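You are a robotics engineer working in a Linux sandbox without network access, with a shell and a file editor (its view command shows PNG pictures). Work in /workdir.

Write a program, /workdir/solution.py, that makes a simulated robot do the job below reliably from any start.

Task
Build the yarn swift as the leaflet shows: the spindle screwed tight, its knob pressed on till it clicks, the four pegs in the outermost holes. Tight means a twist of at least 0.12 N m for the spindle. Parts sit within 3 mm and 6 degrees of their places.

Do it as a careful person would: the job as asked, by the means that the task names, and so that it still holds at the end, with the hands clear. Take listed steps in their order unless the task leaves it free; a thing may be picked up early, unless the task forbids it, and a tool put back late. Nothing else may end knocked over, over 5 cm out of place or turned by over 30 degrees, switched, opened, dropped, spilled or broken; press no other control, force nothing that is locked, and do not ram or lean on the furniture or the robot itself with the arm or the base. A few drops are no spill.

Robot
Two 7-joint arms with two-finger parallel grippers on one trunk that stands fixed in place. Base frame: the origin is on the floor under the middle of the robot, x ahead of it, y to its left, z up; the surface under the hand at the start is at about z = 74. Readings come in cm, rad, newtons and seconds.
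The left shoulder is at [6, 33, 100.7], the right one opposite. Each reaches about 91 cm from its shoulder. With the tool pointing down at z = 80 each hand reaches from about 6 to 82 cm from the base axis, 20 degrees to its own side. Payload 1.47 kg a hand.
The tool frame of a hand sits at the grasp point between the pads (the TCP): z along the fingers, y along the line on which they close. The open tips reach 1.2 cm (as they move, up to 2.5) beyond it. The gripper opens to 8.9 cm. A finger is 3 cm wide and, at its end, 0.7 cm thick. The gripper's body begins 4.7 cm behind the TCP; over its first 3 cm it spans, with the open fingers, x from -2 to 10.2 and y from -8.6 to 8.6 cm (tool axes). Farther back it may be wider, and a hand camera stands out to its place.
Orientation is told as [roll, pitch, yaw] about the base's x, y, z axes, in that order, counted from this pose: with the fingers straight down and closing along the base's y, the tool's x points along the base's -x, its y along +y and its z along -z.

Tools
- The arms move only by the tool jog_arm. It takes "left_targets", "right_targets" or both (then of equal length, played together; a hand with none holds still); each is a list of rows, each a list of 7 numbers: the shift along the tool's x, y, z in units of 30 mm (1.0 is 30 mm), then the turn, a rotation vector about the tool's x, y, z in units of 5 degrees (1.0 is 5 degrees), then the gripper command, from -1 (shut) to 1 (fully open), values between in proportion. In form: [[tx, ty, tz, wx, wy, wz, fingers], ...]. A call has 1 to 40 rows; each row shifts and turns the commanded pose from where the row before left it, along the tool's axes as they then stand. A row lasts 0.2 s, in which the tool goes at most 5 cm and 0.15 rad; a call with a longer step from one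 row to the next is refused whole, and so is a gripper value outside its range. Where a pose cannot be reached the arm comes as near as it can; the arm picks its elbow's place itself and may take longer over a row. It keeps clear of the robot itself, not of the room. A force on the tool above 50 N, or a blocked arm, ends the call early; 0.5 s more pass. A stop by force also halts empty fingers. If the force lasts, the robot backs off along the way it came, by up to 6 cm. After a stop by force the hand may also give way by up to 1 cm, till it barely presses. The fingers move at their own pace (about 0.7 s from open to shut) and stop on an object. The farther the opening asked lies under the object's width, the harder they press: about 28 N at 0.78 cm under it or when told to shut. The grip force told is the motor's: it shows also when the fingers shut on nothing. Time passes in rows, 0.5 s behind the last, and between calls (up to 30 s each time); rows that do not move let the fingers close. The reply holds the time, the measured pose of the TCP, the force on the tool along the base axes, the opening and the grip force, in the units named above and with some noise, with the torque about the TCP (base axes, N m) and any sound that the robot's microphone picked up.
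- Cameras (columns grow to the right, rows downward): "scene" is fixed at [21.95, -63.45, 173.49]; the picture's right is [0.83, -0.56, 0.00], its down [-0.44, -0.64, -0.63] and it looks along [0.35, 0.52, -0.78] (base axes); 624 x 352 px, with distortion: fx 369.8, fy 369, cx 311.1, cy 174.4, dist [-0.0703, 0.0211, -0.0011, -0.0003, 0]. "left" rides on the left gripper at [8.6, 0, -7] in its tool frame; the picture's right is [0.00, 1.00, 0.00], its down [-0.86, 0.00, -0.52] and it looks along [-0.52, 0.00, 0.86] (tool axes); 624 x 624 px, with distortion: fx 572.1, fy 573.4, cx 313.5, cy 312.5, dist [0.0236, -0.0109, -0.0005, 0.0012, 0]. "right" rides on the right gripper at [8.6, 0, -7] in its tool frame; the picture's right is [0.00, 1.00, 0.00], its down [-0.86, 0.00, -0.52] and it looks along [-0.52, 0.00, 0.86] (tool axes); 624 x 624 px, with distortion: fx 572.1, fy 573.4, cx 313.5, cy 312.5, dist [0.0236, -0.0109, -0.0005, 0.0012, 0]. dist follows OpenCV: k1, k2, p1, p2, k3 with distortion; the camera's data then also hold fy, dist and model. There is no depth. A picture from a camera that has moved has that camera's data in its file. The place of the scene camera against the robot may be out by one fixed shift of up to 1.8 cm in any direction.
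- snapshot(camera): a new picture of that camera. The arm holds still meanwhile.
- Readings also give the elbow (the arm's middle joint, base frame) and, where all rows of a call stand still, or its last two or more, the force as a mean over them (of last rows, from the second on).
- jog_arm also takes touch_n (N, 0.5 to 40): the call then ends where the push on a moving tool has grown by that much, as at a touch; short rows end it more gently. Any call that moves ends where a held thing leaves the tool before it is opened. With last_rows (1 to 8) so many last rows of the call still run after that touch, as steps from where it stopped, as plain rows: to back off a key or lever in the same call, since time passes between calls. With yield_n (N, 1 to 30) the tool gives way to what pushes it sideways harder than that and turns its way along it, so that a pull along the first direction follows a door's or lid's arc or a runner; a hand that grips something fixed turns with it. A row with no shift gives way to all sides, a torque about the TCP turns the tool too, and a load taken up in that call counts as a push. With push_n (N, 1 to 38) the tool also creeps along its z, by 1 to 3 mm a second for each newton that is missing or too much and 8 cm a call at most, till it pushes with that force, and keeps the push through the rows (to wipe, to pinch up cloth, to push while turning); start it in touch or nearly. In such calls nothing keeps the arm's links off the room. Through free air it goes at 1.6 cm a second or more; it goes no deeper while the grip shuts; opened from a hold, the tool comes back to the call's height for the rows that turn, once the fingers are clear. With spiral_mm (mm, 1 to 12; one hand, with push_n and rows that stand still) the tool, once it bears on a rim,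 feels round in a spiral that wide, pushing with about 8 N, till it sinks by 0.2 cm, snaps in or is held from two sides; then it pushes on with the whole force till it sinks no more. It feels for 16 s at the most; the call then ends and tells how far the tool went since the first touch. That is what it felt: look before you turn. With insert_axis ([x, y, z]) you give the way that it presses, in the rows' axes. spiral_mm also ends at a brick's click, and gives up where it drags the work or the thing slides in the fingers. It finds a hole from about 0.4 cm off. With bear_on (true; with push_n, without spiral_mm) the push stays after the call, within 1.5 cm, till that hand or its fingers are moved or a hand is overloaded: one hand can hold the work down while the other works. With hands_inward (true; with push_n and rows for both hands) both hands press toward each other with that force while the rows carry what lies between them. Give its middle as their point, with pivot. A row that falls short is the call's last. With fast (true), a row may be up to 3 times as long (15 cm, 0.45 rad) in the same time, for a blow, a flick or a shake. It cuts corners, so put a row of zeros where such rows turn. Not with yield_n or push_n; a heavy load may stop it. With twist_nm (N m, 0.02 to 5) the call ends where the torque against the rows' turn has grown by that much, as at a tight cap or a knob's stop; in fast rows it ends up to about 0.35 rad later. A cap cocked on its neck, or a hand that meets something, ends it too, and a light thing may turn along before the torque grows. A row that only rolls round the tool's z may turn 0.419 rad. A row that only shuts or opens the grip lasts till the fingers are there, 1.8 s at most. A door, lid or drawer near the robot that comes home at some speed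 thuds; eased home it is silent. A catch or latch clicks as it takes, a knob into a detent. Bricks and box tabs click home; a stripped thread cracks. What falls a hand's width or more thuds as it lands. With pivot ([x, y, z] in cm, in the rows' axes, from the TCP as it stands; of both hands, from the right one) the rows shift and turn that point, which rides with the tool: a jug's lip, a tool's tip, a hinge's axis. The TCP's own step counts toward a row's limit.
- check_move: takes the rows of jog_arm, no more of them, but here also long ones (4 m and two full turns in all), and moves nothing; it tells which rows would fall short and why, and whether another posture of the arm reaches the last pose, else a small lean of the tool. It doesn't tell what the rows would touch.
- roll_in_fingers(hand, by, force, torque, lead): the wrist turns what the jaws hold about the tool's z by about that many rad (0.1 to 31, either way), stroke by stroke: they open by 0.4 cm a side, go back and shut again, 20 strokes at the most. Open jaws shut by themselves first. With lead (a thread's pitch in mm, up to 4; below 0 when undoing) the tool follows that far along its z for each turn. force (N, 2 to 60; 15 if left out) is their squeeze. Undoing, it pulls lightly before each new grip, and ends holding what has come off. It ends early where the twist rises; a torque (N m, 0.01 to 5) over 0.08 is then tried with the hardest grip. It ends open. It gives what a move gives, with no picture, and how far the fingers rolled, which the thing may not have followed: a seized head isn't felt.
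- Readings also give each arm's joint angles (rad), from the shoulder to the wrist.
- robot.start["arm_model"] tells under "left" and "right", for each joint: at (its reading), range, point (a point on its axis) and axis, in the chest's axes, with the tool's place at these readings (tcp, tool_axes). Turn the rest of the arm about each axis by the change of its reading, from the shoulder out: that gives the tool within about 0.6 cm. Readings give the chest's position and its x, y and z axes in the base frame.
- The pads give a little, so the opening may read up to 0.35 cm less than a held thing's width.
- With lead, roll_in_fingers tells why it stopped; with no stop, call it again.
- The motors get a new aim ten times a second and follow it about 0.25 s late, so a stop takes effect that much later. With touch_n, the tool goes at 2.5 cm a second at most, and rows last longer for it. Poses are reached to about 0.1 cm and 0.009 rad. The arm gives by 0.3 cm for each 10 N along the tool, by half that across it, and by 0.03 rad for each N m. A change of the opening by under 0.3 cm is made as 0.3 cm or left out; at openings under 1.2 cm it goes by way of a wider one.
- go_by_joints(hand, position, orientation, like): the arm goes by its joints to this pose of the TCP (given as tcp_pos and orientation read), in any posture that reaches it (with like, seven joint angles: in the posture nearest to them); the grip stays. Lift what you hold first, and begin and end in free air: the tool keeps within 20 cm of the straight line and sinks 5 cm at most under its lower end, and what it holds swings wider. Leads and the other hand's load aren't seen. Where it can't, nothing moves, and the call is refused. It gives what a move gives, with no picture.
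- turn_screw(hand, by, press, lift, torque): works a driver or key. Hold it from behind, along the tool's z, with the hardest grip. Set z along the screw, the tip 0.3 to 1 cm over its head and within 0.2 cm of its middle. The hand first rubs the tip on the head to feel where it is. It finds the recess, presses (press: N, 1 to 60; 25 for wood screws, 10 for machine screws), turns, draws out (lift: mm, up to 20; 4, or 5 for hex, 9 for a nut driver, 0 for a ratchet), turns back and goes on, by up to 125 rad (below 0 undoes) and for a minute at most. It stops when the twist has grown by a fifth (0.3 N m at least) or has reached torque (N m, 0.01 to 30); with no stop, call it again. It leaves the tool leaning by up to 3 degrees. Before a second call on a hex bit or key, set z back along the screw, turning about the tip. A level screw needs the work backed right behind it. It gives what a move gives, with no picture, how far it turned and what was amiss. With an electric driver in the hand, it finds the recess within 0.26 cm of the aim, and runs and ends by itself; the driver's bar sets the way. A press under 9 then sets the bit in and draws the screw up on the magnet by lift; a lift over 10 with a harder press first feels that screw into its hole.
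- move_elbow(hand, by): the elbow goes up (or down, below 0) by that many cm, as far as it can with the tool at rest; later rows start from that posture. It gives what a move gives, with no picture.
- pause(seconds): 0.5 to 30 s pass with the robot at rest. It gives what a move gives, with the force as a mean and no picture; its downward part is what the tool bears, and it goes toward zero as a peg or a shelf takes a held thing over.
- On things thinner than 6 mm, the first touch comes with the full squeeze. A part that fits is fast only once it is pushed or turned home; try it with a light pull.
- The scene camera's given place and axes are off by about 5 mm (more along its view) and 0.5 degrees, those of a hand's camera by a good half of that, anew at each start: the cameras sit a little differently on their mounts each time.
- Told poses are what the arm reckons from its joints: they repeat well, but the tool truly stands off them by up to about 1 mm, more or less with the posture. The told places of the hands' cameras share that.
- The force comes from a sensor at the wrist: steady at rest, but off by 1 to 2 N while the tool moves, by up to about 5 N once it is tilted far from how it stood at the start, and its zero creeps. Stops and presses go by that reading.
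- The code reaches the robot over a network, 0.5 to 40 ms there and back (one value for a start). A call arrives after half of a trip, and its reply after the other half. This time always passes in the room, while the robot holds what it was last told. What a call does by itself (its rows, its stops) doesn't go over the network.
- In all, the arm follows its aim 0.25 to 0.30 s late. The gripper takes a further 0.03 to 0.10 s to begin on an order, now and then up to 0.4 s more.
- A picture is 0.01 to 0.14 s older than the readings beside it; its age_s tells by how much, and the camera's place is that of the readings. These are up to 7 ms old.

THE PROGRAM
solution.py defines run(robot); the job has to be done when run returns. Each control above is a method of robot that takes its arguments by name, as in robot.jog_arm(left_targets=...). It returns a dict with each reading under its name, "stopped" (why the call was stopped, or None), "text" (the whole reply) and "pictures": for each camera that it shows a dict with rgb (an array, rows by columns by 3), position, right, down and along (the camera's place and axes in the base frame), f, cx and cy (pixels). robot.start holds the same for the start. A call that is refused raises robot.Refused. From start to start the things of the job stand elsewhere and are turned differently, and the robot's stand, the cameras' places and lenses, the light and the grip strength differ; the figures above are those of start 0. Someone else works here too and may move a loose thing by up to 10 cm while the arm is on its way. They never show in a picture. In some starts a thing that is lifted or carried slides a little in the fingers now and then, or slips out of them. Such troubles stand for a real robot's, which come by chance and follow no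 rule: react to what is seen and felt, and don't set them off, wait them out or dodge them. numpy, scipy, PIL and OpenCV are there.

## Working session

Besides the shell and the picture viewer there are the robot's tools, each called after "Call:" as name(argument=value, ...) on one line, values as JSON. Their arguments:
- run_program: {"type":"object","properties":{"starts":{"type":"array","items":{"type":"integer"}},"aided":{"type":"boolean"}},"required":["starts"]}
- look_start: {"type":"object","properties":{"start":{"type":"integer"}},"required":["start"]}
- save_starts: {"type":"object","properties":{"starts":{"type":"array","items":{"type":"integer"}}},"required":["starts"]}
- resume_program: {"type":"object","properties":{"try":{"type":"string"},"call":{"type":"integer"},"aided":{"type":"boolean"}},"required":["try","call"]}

Start 0 reads:
clock: 0.0
left_tcp_pos: [35.94, 15.57, 109.8]
left_orientation: [0.0, 0.0, 0.0]
left_contact_force: [0.0, 0.0, 0.0]
left_torque: [0.0, 0.0, 0.0]
left_width: 8.88
left_grasp_force: 0.1
left_joint angles: [1.065, -0.489, -0.4, 2.084, -0.183, 1.513, -2.424]
left_elbow: [3.2, 42.3, 128.8]
right_tcp_pos: [33.28, -62.34, 110.14]
right_orientation: [0.0, 0.0, 0.002]
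right_contact_force: [0.0, 0.0, 0.0]
right_torque: [0.0, 0.0, 0.0]
right_width: 8.88
right_grasp_force: 0.1
right_joint angles: [-0.974, -0.26, 0.127, 1.923, 0.033, 1.477, 2.288]
right_elbow: [5.21, -30.59, 130.41]
chest position: [-0.0, -0.01, 100.71]
chest axes: [[1.0, 0.0004, 0.0], [-0.0004, 1.0, 0.0], [0.0, 0.0, 1.0]]
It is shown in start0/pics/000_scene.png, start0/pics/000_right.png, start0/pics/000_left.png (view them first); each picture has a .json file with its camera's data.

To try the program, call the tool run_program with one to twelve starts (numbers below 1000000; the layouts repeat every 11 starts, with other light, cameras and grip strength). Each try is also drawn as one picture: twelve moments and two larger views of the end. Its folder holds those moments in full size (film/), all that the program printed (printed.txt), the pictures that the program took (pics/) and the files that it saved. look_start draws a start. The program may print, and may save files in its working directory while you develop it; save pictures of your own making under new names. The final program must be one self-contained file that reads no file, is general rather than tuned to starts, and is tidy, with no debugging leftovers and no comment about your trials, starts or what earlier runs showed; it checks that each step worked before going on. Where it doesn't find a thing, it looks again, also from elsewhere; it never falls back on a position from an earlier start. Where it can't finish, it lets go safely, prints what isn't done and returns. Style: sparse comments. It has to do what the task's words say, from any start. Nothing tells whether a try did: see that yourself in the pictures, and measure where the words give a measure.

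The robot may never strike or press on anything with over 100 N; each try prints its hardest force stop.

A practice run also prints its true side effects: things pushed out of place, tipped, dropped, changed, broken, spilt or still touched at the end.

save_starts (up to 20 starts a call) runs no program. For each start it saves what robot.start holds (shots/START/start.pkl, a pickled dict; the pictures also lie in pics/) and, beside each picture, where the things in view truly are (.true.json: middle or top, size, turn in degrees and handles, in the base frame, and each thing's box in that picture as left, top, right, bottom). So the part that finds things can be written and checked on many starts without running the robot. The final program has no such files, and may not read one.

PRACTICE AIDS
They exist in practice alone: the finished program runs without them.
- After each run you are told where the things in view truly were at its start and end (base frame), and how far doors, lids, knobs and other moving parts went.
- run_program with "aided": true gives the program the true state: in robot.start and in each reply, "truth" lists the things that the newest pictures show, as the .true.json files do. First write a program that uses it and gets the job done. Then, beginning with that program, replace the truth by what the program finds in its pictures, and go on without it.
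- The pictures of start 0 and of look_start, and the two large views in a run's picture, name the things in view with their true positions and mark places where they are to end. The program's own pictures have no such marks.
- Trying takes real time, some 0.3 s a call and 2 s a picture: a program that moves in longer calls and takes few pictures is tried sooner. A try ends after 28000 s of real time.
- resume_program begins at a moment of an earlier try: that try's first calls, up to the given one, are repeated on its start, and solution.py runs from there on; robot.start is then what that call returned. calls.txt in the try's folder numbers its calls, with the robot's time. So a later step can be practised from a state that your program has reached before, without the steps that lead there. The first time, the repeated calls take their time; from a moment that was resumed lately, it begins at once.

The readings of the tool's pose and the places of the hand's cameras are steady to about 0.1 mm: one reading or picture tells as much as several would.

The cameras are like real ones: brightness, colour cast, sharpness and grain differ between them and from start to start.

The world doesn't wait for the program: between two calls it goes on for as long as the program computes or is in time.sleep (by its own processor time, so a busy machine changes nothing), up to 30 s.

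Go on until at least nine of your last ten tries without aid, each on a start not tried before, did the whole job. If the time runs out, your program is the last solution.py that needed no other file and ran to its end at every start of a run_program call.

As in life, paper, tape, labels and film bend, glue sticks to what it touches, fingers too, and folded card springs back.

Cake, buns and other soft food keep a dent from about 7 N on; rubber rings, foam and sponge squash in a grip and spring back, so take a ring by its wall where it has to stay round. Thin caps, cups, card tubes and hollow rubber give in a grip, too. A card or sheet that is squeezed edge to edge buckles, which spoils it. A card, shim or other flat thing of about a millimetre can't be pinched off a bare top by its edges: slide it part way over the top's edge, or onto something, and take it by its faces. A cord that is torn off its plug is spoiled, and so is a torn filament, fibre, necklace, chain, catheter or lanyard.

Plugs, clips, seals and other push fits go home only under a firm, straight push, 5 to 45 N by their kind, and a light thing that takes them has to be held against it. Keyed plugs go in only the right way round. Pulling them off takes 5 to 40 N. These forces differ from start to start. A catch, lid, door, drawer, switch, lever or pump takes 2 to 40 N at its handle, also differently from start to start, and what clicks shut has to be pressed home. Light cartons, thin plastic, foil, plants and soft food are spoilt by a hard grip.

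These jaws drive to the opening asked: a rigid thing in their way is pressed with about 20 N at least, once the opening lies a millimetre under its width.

```bash
cd /workdir; ls -laR . | head -50; cat start0/pics/*.json; nproc; free -g; python3 -V; pip list 2>/dev/null
```

```text
.:
total 16
drwxr-xr-x  4 agent agent 4096 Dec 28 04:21 .
drwxr-xr-x 22 root  root  4096 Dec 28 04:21 ..
drwxr-xr-x  2 agent agent 4096 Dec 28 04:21 pics
drwxr-xr-x  3 agent agent 4096 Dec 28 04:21 start0

./pics:
total 8
drwxr-xr-x 2 agent agent 4096 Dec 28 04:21 .
drwxr-xr-x 4 agent agent 4096 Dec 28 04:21 ..

./start0:
total 12
drwxr-xr-x 3 agent agent 4096 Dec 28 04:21 .
drwxr-xr-x 4 agent agent 4096 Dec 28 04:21 ..
drwxr-xr-x 2 agent agent 4096 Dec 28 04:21 pics

./start0/pics:
total 1260
drwxr-xr-x 2 agent agent   4096 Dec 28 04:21 .
drwxr-xr-x 3 agent agent   4096 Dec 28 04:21 ..
-rw-r--r-- 1 agent agent    273 Jan  1  1970 000_left.json
-rw-r--r-- 1 agent agent 506863 Jan  1  1970 000_left.png
-rw-r--r-- 1 agent agent    275 Jan  1  1970 000_right.json
-rw-r--r-- 1 agent agent 467997 Jan  1  1970 000_right.png
-rw-r--r-- 1 agent agent    277 Jan  1  1970 000_scene.json
-rw-r--r-- 1 agent agent 288346 Jan  1  1970 000_scene.png
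{"position": [27.33, 15.62, 116.79], "right": [-0.0013, 1.0, -0.001], "down": [0.8558, 0.0016, 0.5175], "along": [0.5175, -0.0002, -0.8558], "f": 572.1, "cx": 313.5, "cy": 312.5, "fy": 573.4, "dist": [0.0236, -0.0109, -0.0005, 0.0012, 0], "model": "radial", "age_s": 0.114}{"position": [24.58, -62.32, 117.15], "right": [-0.0016, 1.0, -0.0011], "down": [0.8559, 0.0019, 0.5171], "along": [0.5171, -0.0001, -0.8559], "f": 572.1, "cx": 313.5, "cy": 312.5, "fy": 573.4, "dist": [0.0236, -0.0109, -0.0005, 0.0012, 0], "model": "radial", "age_s": 0.113}{"position": [21.95, -63.45, 173.49], "right": [0.8261, -0.5635, 0.0], "down": [-0.4378, -0.6418, -0.6296], "along": [0.3548, 0.5201, -0.7769], "f": 369.8, "cx": 311.1, "cy": 174.4, "fy": 369.0, "dist": [-0.0703, 0.0211, -0.0011, -0.0003, 0], "model": "radial", "age_s": 0.098}2
               total        used        free      shared  buff/cache   available
Mem:               3           0           3           0           0           3
Swap:              0           0           0
Python 3.13.15
```

View /workdir/start0/pics/000_scene.png

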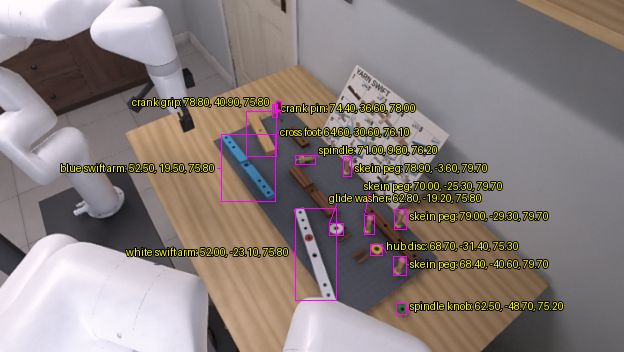

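View /workdir/start0/pics/000_right.png

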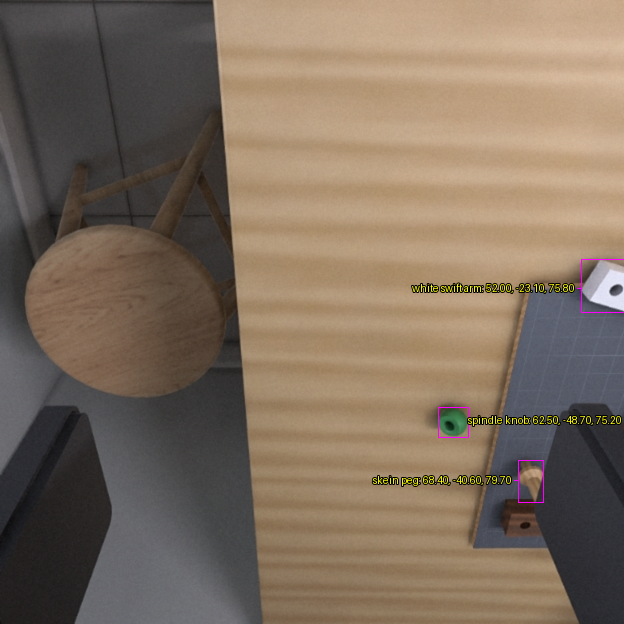

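View /workdir/start0/pics/000_left.png

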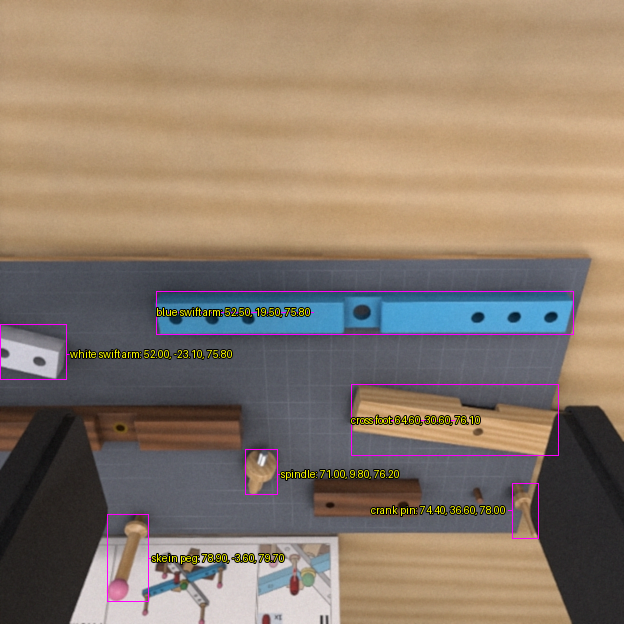

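Call:
save_starts(starts=[0,1,2,3,4,5,6,7,8,9,10,11,12,13,14,15,16,17,18,19])

```text
shots/0: start.pkl, pics/000_scene.true.json, pics/000_right.true.json, pics/000_left.true.json
shots/1: start.pkl, pics/000_scene.true.json, pics/000_right.true.json, pics/000_left.true.json
shots/2: start.pkl, pics/000_scene.true.json, pics/000_right.true.json, pics/000_left.true.json
shots/3: start.pkl, pics/000_scene.true.json, pics/000_right.true.json, pics/000_left.true.json
shots/4: start.pkl, pics/000_scene.true.json, pics/000_right.true.json, pics/000_left.true.json
shots/5: start.pkl, pics/000_scene.true.json, pics/000_right.true.json, pics/000_left.true.json
shots/6: start.pkl, pics/000_scene.true.json, pics/000_right.true.json, pics/000_left.true.json
shots/7: start.pkl, pics/000_scene.true.json, pics/000_right.true.json, pics/000_left.true.json
shots/8: start.pkl, pics/000_scene.true.json, pics/000_right.true.json, pics/000_left.true.json
shots/9: start.pkl, pics/000_scene.true.json, pics/000_right.true.json, pics/000_left.true.json
shots/10: start.pkl, pics/000_scene.true.json, pics/000_right.true.json, pics/000_left.true.json
shots/11: start.pkl, pics/000_scene.true.json, pics/000_right.true.json, pics/000_left.true.json
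shots/12: start.pkl, pics/000_scene.true.json, pics/000_right.true.json, pics/000_left.true.json
shots/13: start.pkl, pics/000_scene.true.json, pics/000_right.true.json, pics/000_left.true.json
shots/14: start.pkl, pics/000_scene.true.json, pics/000_right.true.json, pics/000_left.true.json
shots/15: start.pkl, pics/000_scene.true.json, pics/000_right.true.json, pics/000_left.true.json
shots/16: start.pkl, pics/000_scene.true.json, pics/000_right.true.json, pics/000_left.true.json
shots/17: start.pkl, pics/000_scene.true.json, pics/000_right.true.json, pics/000_left.true.json
shots/18: start.pkl, pics/000_scene.true.json, pics/000_right.true.json, pics/000_left.true.json
shots/19: start.pkl, pics/000_scene.true.json, pics/000_right.true.json, pics/000_left.true.json
```

Call:
look_start(start=1)

```text
clock: 0.0
left_tcp_pos: [42.54, 18.12, 101.92]
left_orientation: [0.0, 0.0, -0.003]
left_contact_force: [0.0, 0.0, 0.0]
left_torque: [0.0, 0.0, 0.0]
left_width: 8.88
left_grasp_force: 0.0
left_joint angles: [0.679, -0.291, -0.26, 2.18, -0.077, 1.244, -2.69]
left_elbow: [4.1, 36.32, 130.2]
right_tcp_pos: [32.65, -62.91, 104.07]
right_orientation: [-0.005, 0.0, -0.009]
right_contact_force: [0.0, 0.0, 0.0]
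right_torque: [0.0, 0.0, 0.0]
right_width: 8.88
right_grasp_force: 0.0
right_joint angles: [-0.991, -0.272, 0.133, 2.108, 0.033, 1.297, 2.276]
right_elbow: [5.01, -30.21, 130.3]
chest position: [-0.01, 0.01, 100.69]
chest axes: [[1.0, 0.0004, 0.0], [-0.0004, 1.0, 0.0], [0.0, 0.0, 1.0]]
pictures: runs/002_start1/pics/000_scene.png, runs/002_start1/pics/000_right.png, runs/002_start1/pics/000_left.png
```

```bash
cd /workdir; ls -la shots/0 shots/0/pics; cat shots/0/pics/000_scene.true.json; echo; cat shots/0/pics/000_left.true.json; python3 -c "
import pickle
d=pickle.load(open('shots/0/start.pkl','rb'))
for k,v in d.items():
    if k=='pictures':
        for c,p in v.items(): print(c,{a:(b if a!='rgb' else b.shape) for a,b in p.items()})
    else: print(k,':',v)
"; python3 -c "
import numpy, scipy, cv2, PIL
print(numpy.__version__, scipy.__version__, cv2.__version__, PIL.__version__)
import importlib
for m in ['torch','sklearn','matplotlib','numba','skimage','mujoco','jax']:
    print(m, importlib.util.find_spec(m) is not None)
"; which gcc g++ cc clang
```

```text
shots/0:
total 2944
drwxr-xr-x  3 agent agent    4096 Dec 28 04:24 .
drwxr-xr-x 22 agent agent    4096 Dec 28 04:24 ..
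drwxr-xr-x  2 agent agent    4096 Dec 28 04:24 pics
-rw-r--r--  1 agent agent 3000156 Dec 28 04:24 start.pkl

shots/0/pics:
total 1320
drwxr-xr-x 2 agent agent   4096 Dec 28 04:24 .
drwxr-xr-x 3 agent agent   4096 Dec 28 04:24 ..
-rw-r--r-- 1 agent agent    273 Jan  1  1970 000_left.json
-rw-r--r-- 1 agent agent 536356 Jan  1  1970 000_left.png
-rw-r--r-- 1 agent agent   1924 Jan  1  1970 000_left.true.json
-rw-r--r-- 1 agent agent    275 Jan  1  1970 000_right.json
-rw-r--r-- 1 agent agent 499385 Jan  1  1970 000_right.png
-rw-r--r-- 1 agent agent   1840 Jan  1  1970 000_right.true.json
-rw-r--r-- 1 agent agent    277 Jan  1  1970 000_scene.json
-rw-r--r-- 1 agent agent 280920 Jan  1  1970 000_scene.png
-rw-r--r-- 1 agent agent   2130 Jan  1  1970 000_scene.true.json
{"time_s": 0.0, "things": [{"name": "cross foot", "centre": [64.6, 30.6, 76.1], "size": [23.0, 3.6, 2.4], "yaw": 80.0, "tilt": 0, "foot_top_z": [74.9, 77.3], "box": [246, 111, 276, 156]}, {"name": "glide washer", "centre": [62.8, -19.2, 75.8], "size": [4.2, 4.0, 0.8], "yaw": -37.0, "tilt": 15, "foot_top_z": [74.7, 76.9], "box": [329, 223, 343, 235]}, {"name": "blue swift arm", "centre": [52.5, 19.5, 75.8], "size": [34.0, 3.0, 1.8], "yaw": -90.0, "tilt": 0, "foot_top_z": [74.9, 76.7], "box": [221, 134, 275, 201]}, {"name": "white swift arm", "centre": [52.0, -23.1, 75.8], "size": [34.0, 3.0, 1.8], "yaw": 72.0, "tilt": 0, "foot_top_z": [74.9, 76.7], "box": [295, 208, 336, 300]}, {"name": "hub disc", "centre": [68.7, -31.4, 75.3], "size": [3.4, 3.2, 0.8], "yaw": 74.0, "tilt": 0, "foot_top_z": [74.9, 75.7], "box": [370, 244, 382, 255]}, {"name": "skein peg", "centre": [78.9, -3.6, 79.7], "size": [2.4, 2.4, 9.6], "yaw": -43.0, "tilt": 0, "foot_top_z": [74.9, 84.5], "box": [343, 156, 351, 176]}, {"name": "skein peg",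 "centre": [70.0, -25.3, 79.7], "size": [2.4, 2.4, 9.6], "yaw": 75.0, "tilt": 0, "foot_top_z": [74.9, 84.5], "box": [364, 215, 374, 234]}, {"name": "skein peg", "centre": [79.0, -29.3, 79.7], "size": [2.4, 2.4, 9.6], "yaw": 5.0, "tilt": 0, "foot_top_z": [74.9, 84.5], "box": [394, 209, 406, 229]}, {"name": "skein peg", "centre": [68.4, -40.6, 79.7], "size": [2.4, 2.4, 9.6], "yaw": -117.0, "tilt": 0, "foot_top_z": [74.9, 84.5], "box": [393, 256, 406, 275]}, {"name": "crank pin", "centre": [74.4, 36.6, 78.0], "size": [1.8, 1.8, 6.2], "yaw": 73.0, "tilt": 0, "foot_top_z": [74.9, 81.1], "box": [272, 104, 277, 117]}, {"name": "crank grip", "centre": [78.8, 40.9, 75.8], "size": [2.1, 2.0, 3.6], "yaw": 77.0, "tilt": 0, "foot_top_z": [74.0, 77.6], "box": [276, 101, 281, 110]}, {"name": "spindle", "centre": [71.0, 9.8, 76.2], "size": [3.0, 3.0, 7.7], "yaw": -13.0, "tilt": 103, "foot_top_z": [73.8, 78.5], "box": [295, 155, 315, 164]}, {"name": "spindle knob", "centre": [62.5, -48.7, 75.2], "size": [2.8, 2.7, 2.3], "yaw": 168.0, "tilt": 143, "foot_top_z": [73.4, 76.9], "box": [396, 303, 406, 314]}]}
{"time_s": 0.0, "things": [{"name": "cross foot", "centre": [64.6, 30.6, 76.1], "size": [23.0, 3.6, 2.4], "yaw": 80.0, "tilt": 0, "foot_top_z": [74.9, 77.3], "box": [351, 384, 558, 455]}, {"name": "glide washer", "centre": [62.8, -19.2, 75.8], "size": [4.2, 4.0, 0.8], "yaw": -37.0, "tilt": 15, "foot_top_z": [74.7, 76.9]}, {"name": "blue swift arm", "centre": [52.5, 19.5, 75.8], "size": [34.0, 3.0, 1.8], "yaw": -90.0, "tilt": 0, "foot_top_z": [74.9, 76.7], "box": [156, 291, 573, 334]}, {"name": "white swift arm", "centre": [52.0, -23.1, 75.8], "size": [34.0, 3.0, 1.8], "yaw": 72.0, "tilt": 0, "foot_top_z": [74.9, 76.7], "box": [0, 324, 66, 379]}, {"name": "hub disc", "centre": [68.7, -31.4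, 75.3], "size": [3.4, 3.2, 0.8], "yaw": 74.0, "tilt": 0, "foot_top_z": [74.9, 75.7]}, {"name": "skein peg", "centre": [78.9, -3.6, 79.7], "size": [2.4, 2.4, 9.6], "yaw": -43.0, "tilt": 0, "foot_top_z": [74.9, 84.5], "box": [107, 514, 148, 601]}, {"name": "skein peg", "centre": [70.0, -25.3, 79.7], "size": [2.4, 2.4, 9.6], "yaw": 75.0, "tilt": 0, "foot_top_z": [74.9, 84.5]}, {"name": "skein peg", "centre": [79.0, -29.3, 79.7], "size": [2.4, 2.4, 9.6], "yaw": 5.0, "tilt": 0, "foot_top_z": [74.9, 84.5]}, {"name": "skein peg", "centre": [68.4, -40.6, 79.7], "size": [2.4, 2.4, 9.6], "yaw": -117.0, "tilt": 0, "foot_top_z": [74.9, 84.5]}, {"name": "crank pin", "centre": [74.4, 36.6, 78.0], "size": [1.8, 1.8, 6.2], "yaw": 73.0, "tilt": 0, "foot_top_z": [74.9, 81.1], "box": [512, 483, 538, 538]}, {"name": "crank grip", "centre": [78.8, 40.9, 75.8], "size": [2.1, 2.0, 3.6], "yaw": 77.0, "tilt": 0, "foot_top_z": [74.0, 77.6]}, {"name": "spindle", "centre": [71.0, 9.8, 76.2], "size": [3.0, 3.0, 7.7], "yaw": -13.0, "tilt": 103, "foot_top_z": [73.8, 78.5], "box": [245, 449, 277, 494]}, {"name": "spindle knob", "centre": [62.5, -48.7, 75.2], "size": [2.8, 2.7, 2.3], "yaw": 168.0, "tilt": 143, "foot_top_z": [73.4, 76.9]}]}stopped : None
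text : clock: 0.0
left_tcp_pos: [35.94, 15.57, 109.8]
left_orientation: [0.0, 0.0, 0.0]
left_contact_force: [0.0, 0.0, 0.0]
left_torque: [0.0, 0.0, 0.0]
left_width: 8.88
left_grasp_force: 0.1
left_joint angles: [1.065, -0.489, -0.4, 2.084, -0.183, 1.513, -2.424]
left_elbow: [3.2, 42.3, 128.8]
right_tcp_pos: [33.28, -62.34, 110.14]
right_orientation: [0.0, 0.0, 0.002]
right_contact_force: [0.0, 0.0, 0.0]
right_torque: [0.0, 0.0, 0.0]
right_width: 8.88
right_grasp_force: 0.1
right_joint angles: [-0.974, -0.26, 0.127, 1.923, 0.033, 1.477, 2.288]
right_elbow: [5.21, -30.59, 130.41]
chest position: [-0.0, -0.01, 100.71]
chest axes: [[1.0, 0.0004, 0.0], [-0.0004, 1.0, 0.0], [0.0, 0.0, 1.0]]
clock : 0.0
left_tcp_pos : [35.94, 15.57, 109.8]
left_orientation : [0.0, 0.0, 0.0]
left_contact_force : [0.0, 0.0, 0.0]
left_torque : [0.0, 0.0, 0.0]
left_width : 8.88
left_grasp_force : 0.1
left_joint angles : [1.065, -0.489, -0.4, 2.084, -0.183, 1.513, -2.424]
left_elbow : [3.2, 42.3, 128.8]
right_tcp_pos : [33.28, -62.34, 110.14]
right_orientation : [0.0, 0.0, 0.002]
right_contact_force : [0.0, 0.0, 0.0]
right_torque : [0.0, 0.0, 0.0]
right_width : 8.88
right_grasp_force : 0.1
right_joint angles : [-0.974, -0.26, 0.127, 1.923, 0.033, 1.477, 2.288]
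right_elbow : [5.21, -30.59, 130.41]
chest position : [-0.0, -0.01, 100.71]
chest axes : [[1.0, 0.0004, 0.0], [-0.0004, 1.0, 0.0], [0.0, 0.0, 1.0]]
scene {'position': array([ 21.95, -63.45, 173.49]), 'right': array([ 0.8261, -0.5635,  0.    ]), 'down': array([-0.4378, -0.6418, -0.6296]), 'along': array([ 0.3548,  0.5201, -0.7769]), 'f': 369.8, 'cx': 311.1, 'cy': 174.4, 'fy': 369.0, 'dist': array([-0.0703,  0.0211, -0.0011, -0.0003,  0.    ]), 'model': 'radial', 'age_s': 0.098, 'rgb': (352, 624, 3)}
right {'position': array([ 24.58, -62.32, 117.15]), 'right': array([-0.0016,  1.    , -0.0011]), 'down': array([0.8559, 0.0019, 0.5171]), 'along': array([ 5.171e-01, -1.000e-04, -8.559e-01]), 'f': 572.1, 'cx': 313.5, 'cy': 312.5, 'fy': 573.4, 'dist': array([ 0.0236, -0.0109, -0.0005,  0.0012,  0.    ]), 'model': 'radial', 'age_s': 0.113, 'rgb': (624, 624, 3)}
left {'position': array([ 27.33,  15.62, 116.79]), 'right': array([-0.0013,  1.    , -0.001 ]), 'down': array([0.8558, 0.0016, 0.5175]), 'along': array([ 5.175e-01, -2.000e-04, -8.558e-01]), 'f': 572.1, 'cx': 313.5, 'cy': 312.5, 'fy': 573.4, 'dist': array([ 0.0236, -0.0109, -0.0005,  0.0012,  0.    ]), 'model': 'radial', 'age_s': 0.114, 'rgb': (624, 624, 3)}
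arm_model : {'left': {'at': [1.0643, -0.48834, -0.39968, 2.08427, -0.18396, 1.51303, -2.42339], 'range': [[-3.05433, 3.05433], [-2.02458, 2.05949], [-3.05433, 3.05433], [-0.05236, 3.15905], [-3.05433, 3.05433], [-1.65806, 3.10669], [-3.05433, 3.05433]], 'point': [[6.0, 33.0, 0.0], [6.0, 33.0, 0.0], [-0.67, 45.02, 25.88], [3.19, 42.28, 28.14], [30.2, 20.56, 33.78], [30.2, 20.56, 33.78], [35.93, 15.56, 24.09]], 'axis': [[0.0, 0.0, -1.0], [0.8744, 0.4851, 0.0], [0.2276, -0.4102, -0.8831], [0.6389, 0.7474, -0.1825], [-0.7519, 0.6568, 0.0574], [0.6579, 0.7531, 0.0], [-0.0003, 0.0002, 1.0]], 'slides': [False, False, False, False, False, False, False], 'tcp': [35.94, 15.56, 9.11], 'tool_axes': [[-1.0, -0.0002, -0.0003], [-0.0002, 1.0, -0.0002], [0.0003, -0.0002, -1.0]]}, 'right': {'at': [-0.97354, -0.2597, 0.12793, 1.92318, 0.03281, 1.4762, 2.28795], 'range': [[-3.05433, 3.05433], [-2.02458, 2.05949], [-3.05433, 3.05433], [-0.05236, 3.15905], [-3.05433, 3.05433], [-1.65806, 3.10669], [-3.05433, 3.05433]], 'point': [[6.0, -33.0, 0.0], [6.0, -33.0, 0.0], [1.77, -26.78, 28.32], [5.15, -30.56, 29.65], [28.25, -56.63, 34.13], [28.25, -56.63, 34.13], [33.25, -62.36, 24.43]], 'axis': [[0.0, 0.0, 1.0], [0.8269, 0.5623, 0.0], [-0.1444, 0.2124, 0.9665], [0.7508, 0.6597, -0.0328], [0.6548, -0.7499, -0.0944], [0.7533, 0.6577, 0.0], [0.0, -0.0001, -1.0]], 'slides': [False, False, False, False, False, False, False], 'tcp': [33.25, -62.36, 9.45], 'tool_axes': [[-1.0, -0.0005, 0.0], [-0.0005, 1.0, -0.0001], [0.0, -0.0001, -1.0]]}}
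2.3.5 1.16.1 4.12.0 12.3.0
torch False
sklearn False
matplotlib False
numba False
skimage False
mujoco True
jax Falsewhich: no gcc in (/usr/local/sbin:/usr/local/bin:/usr/sbin:/usr/bin:/sbin:/bin)
which: no g++ in (/usr/local/sbin:/usr/local/bin:/usr/sbin:/usr/bin:/sbin:/bin)
which: no cc in (/usr/local/sbin:/usr/local/bin:/usr/sbin:/usr/bin:/sbin:/bin)
which: no clang in (/usr/local/sbin:/usr/local/bin:/usr/sbin:/usr/bin:/sbin:/bin)
```

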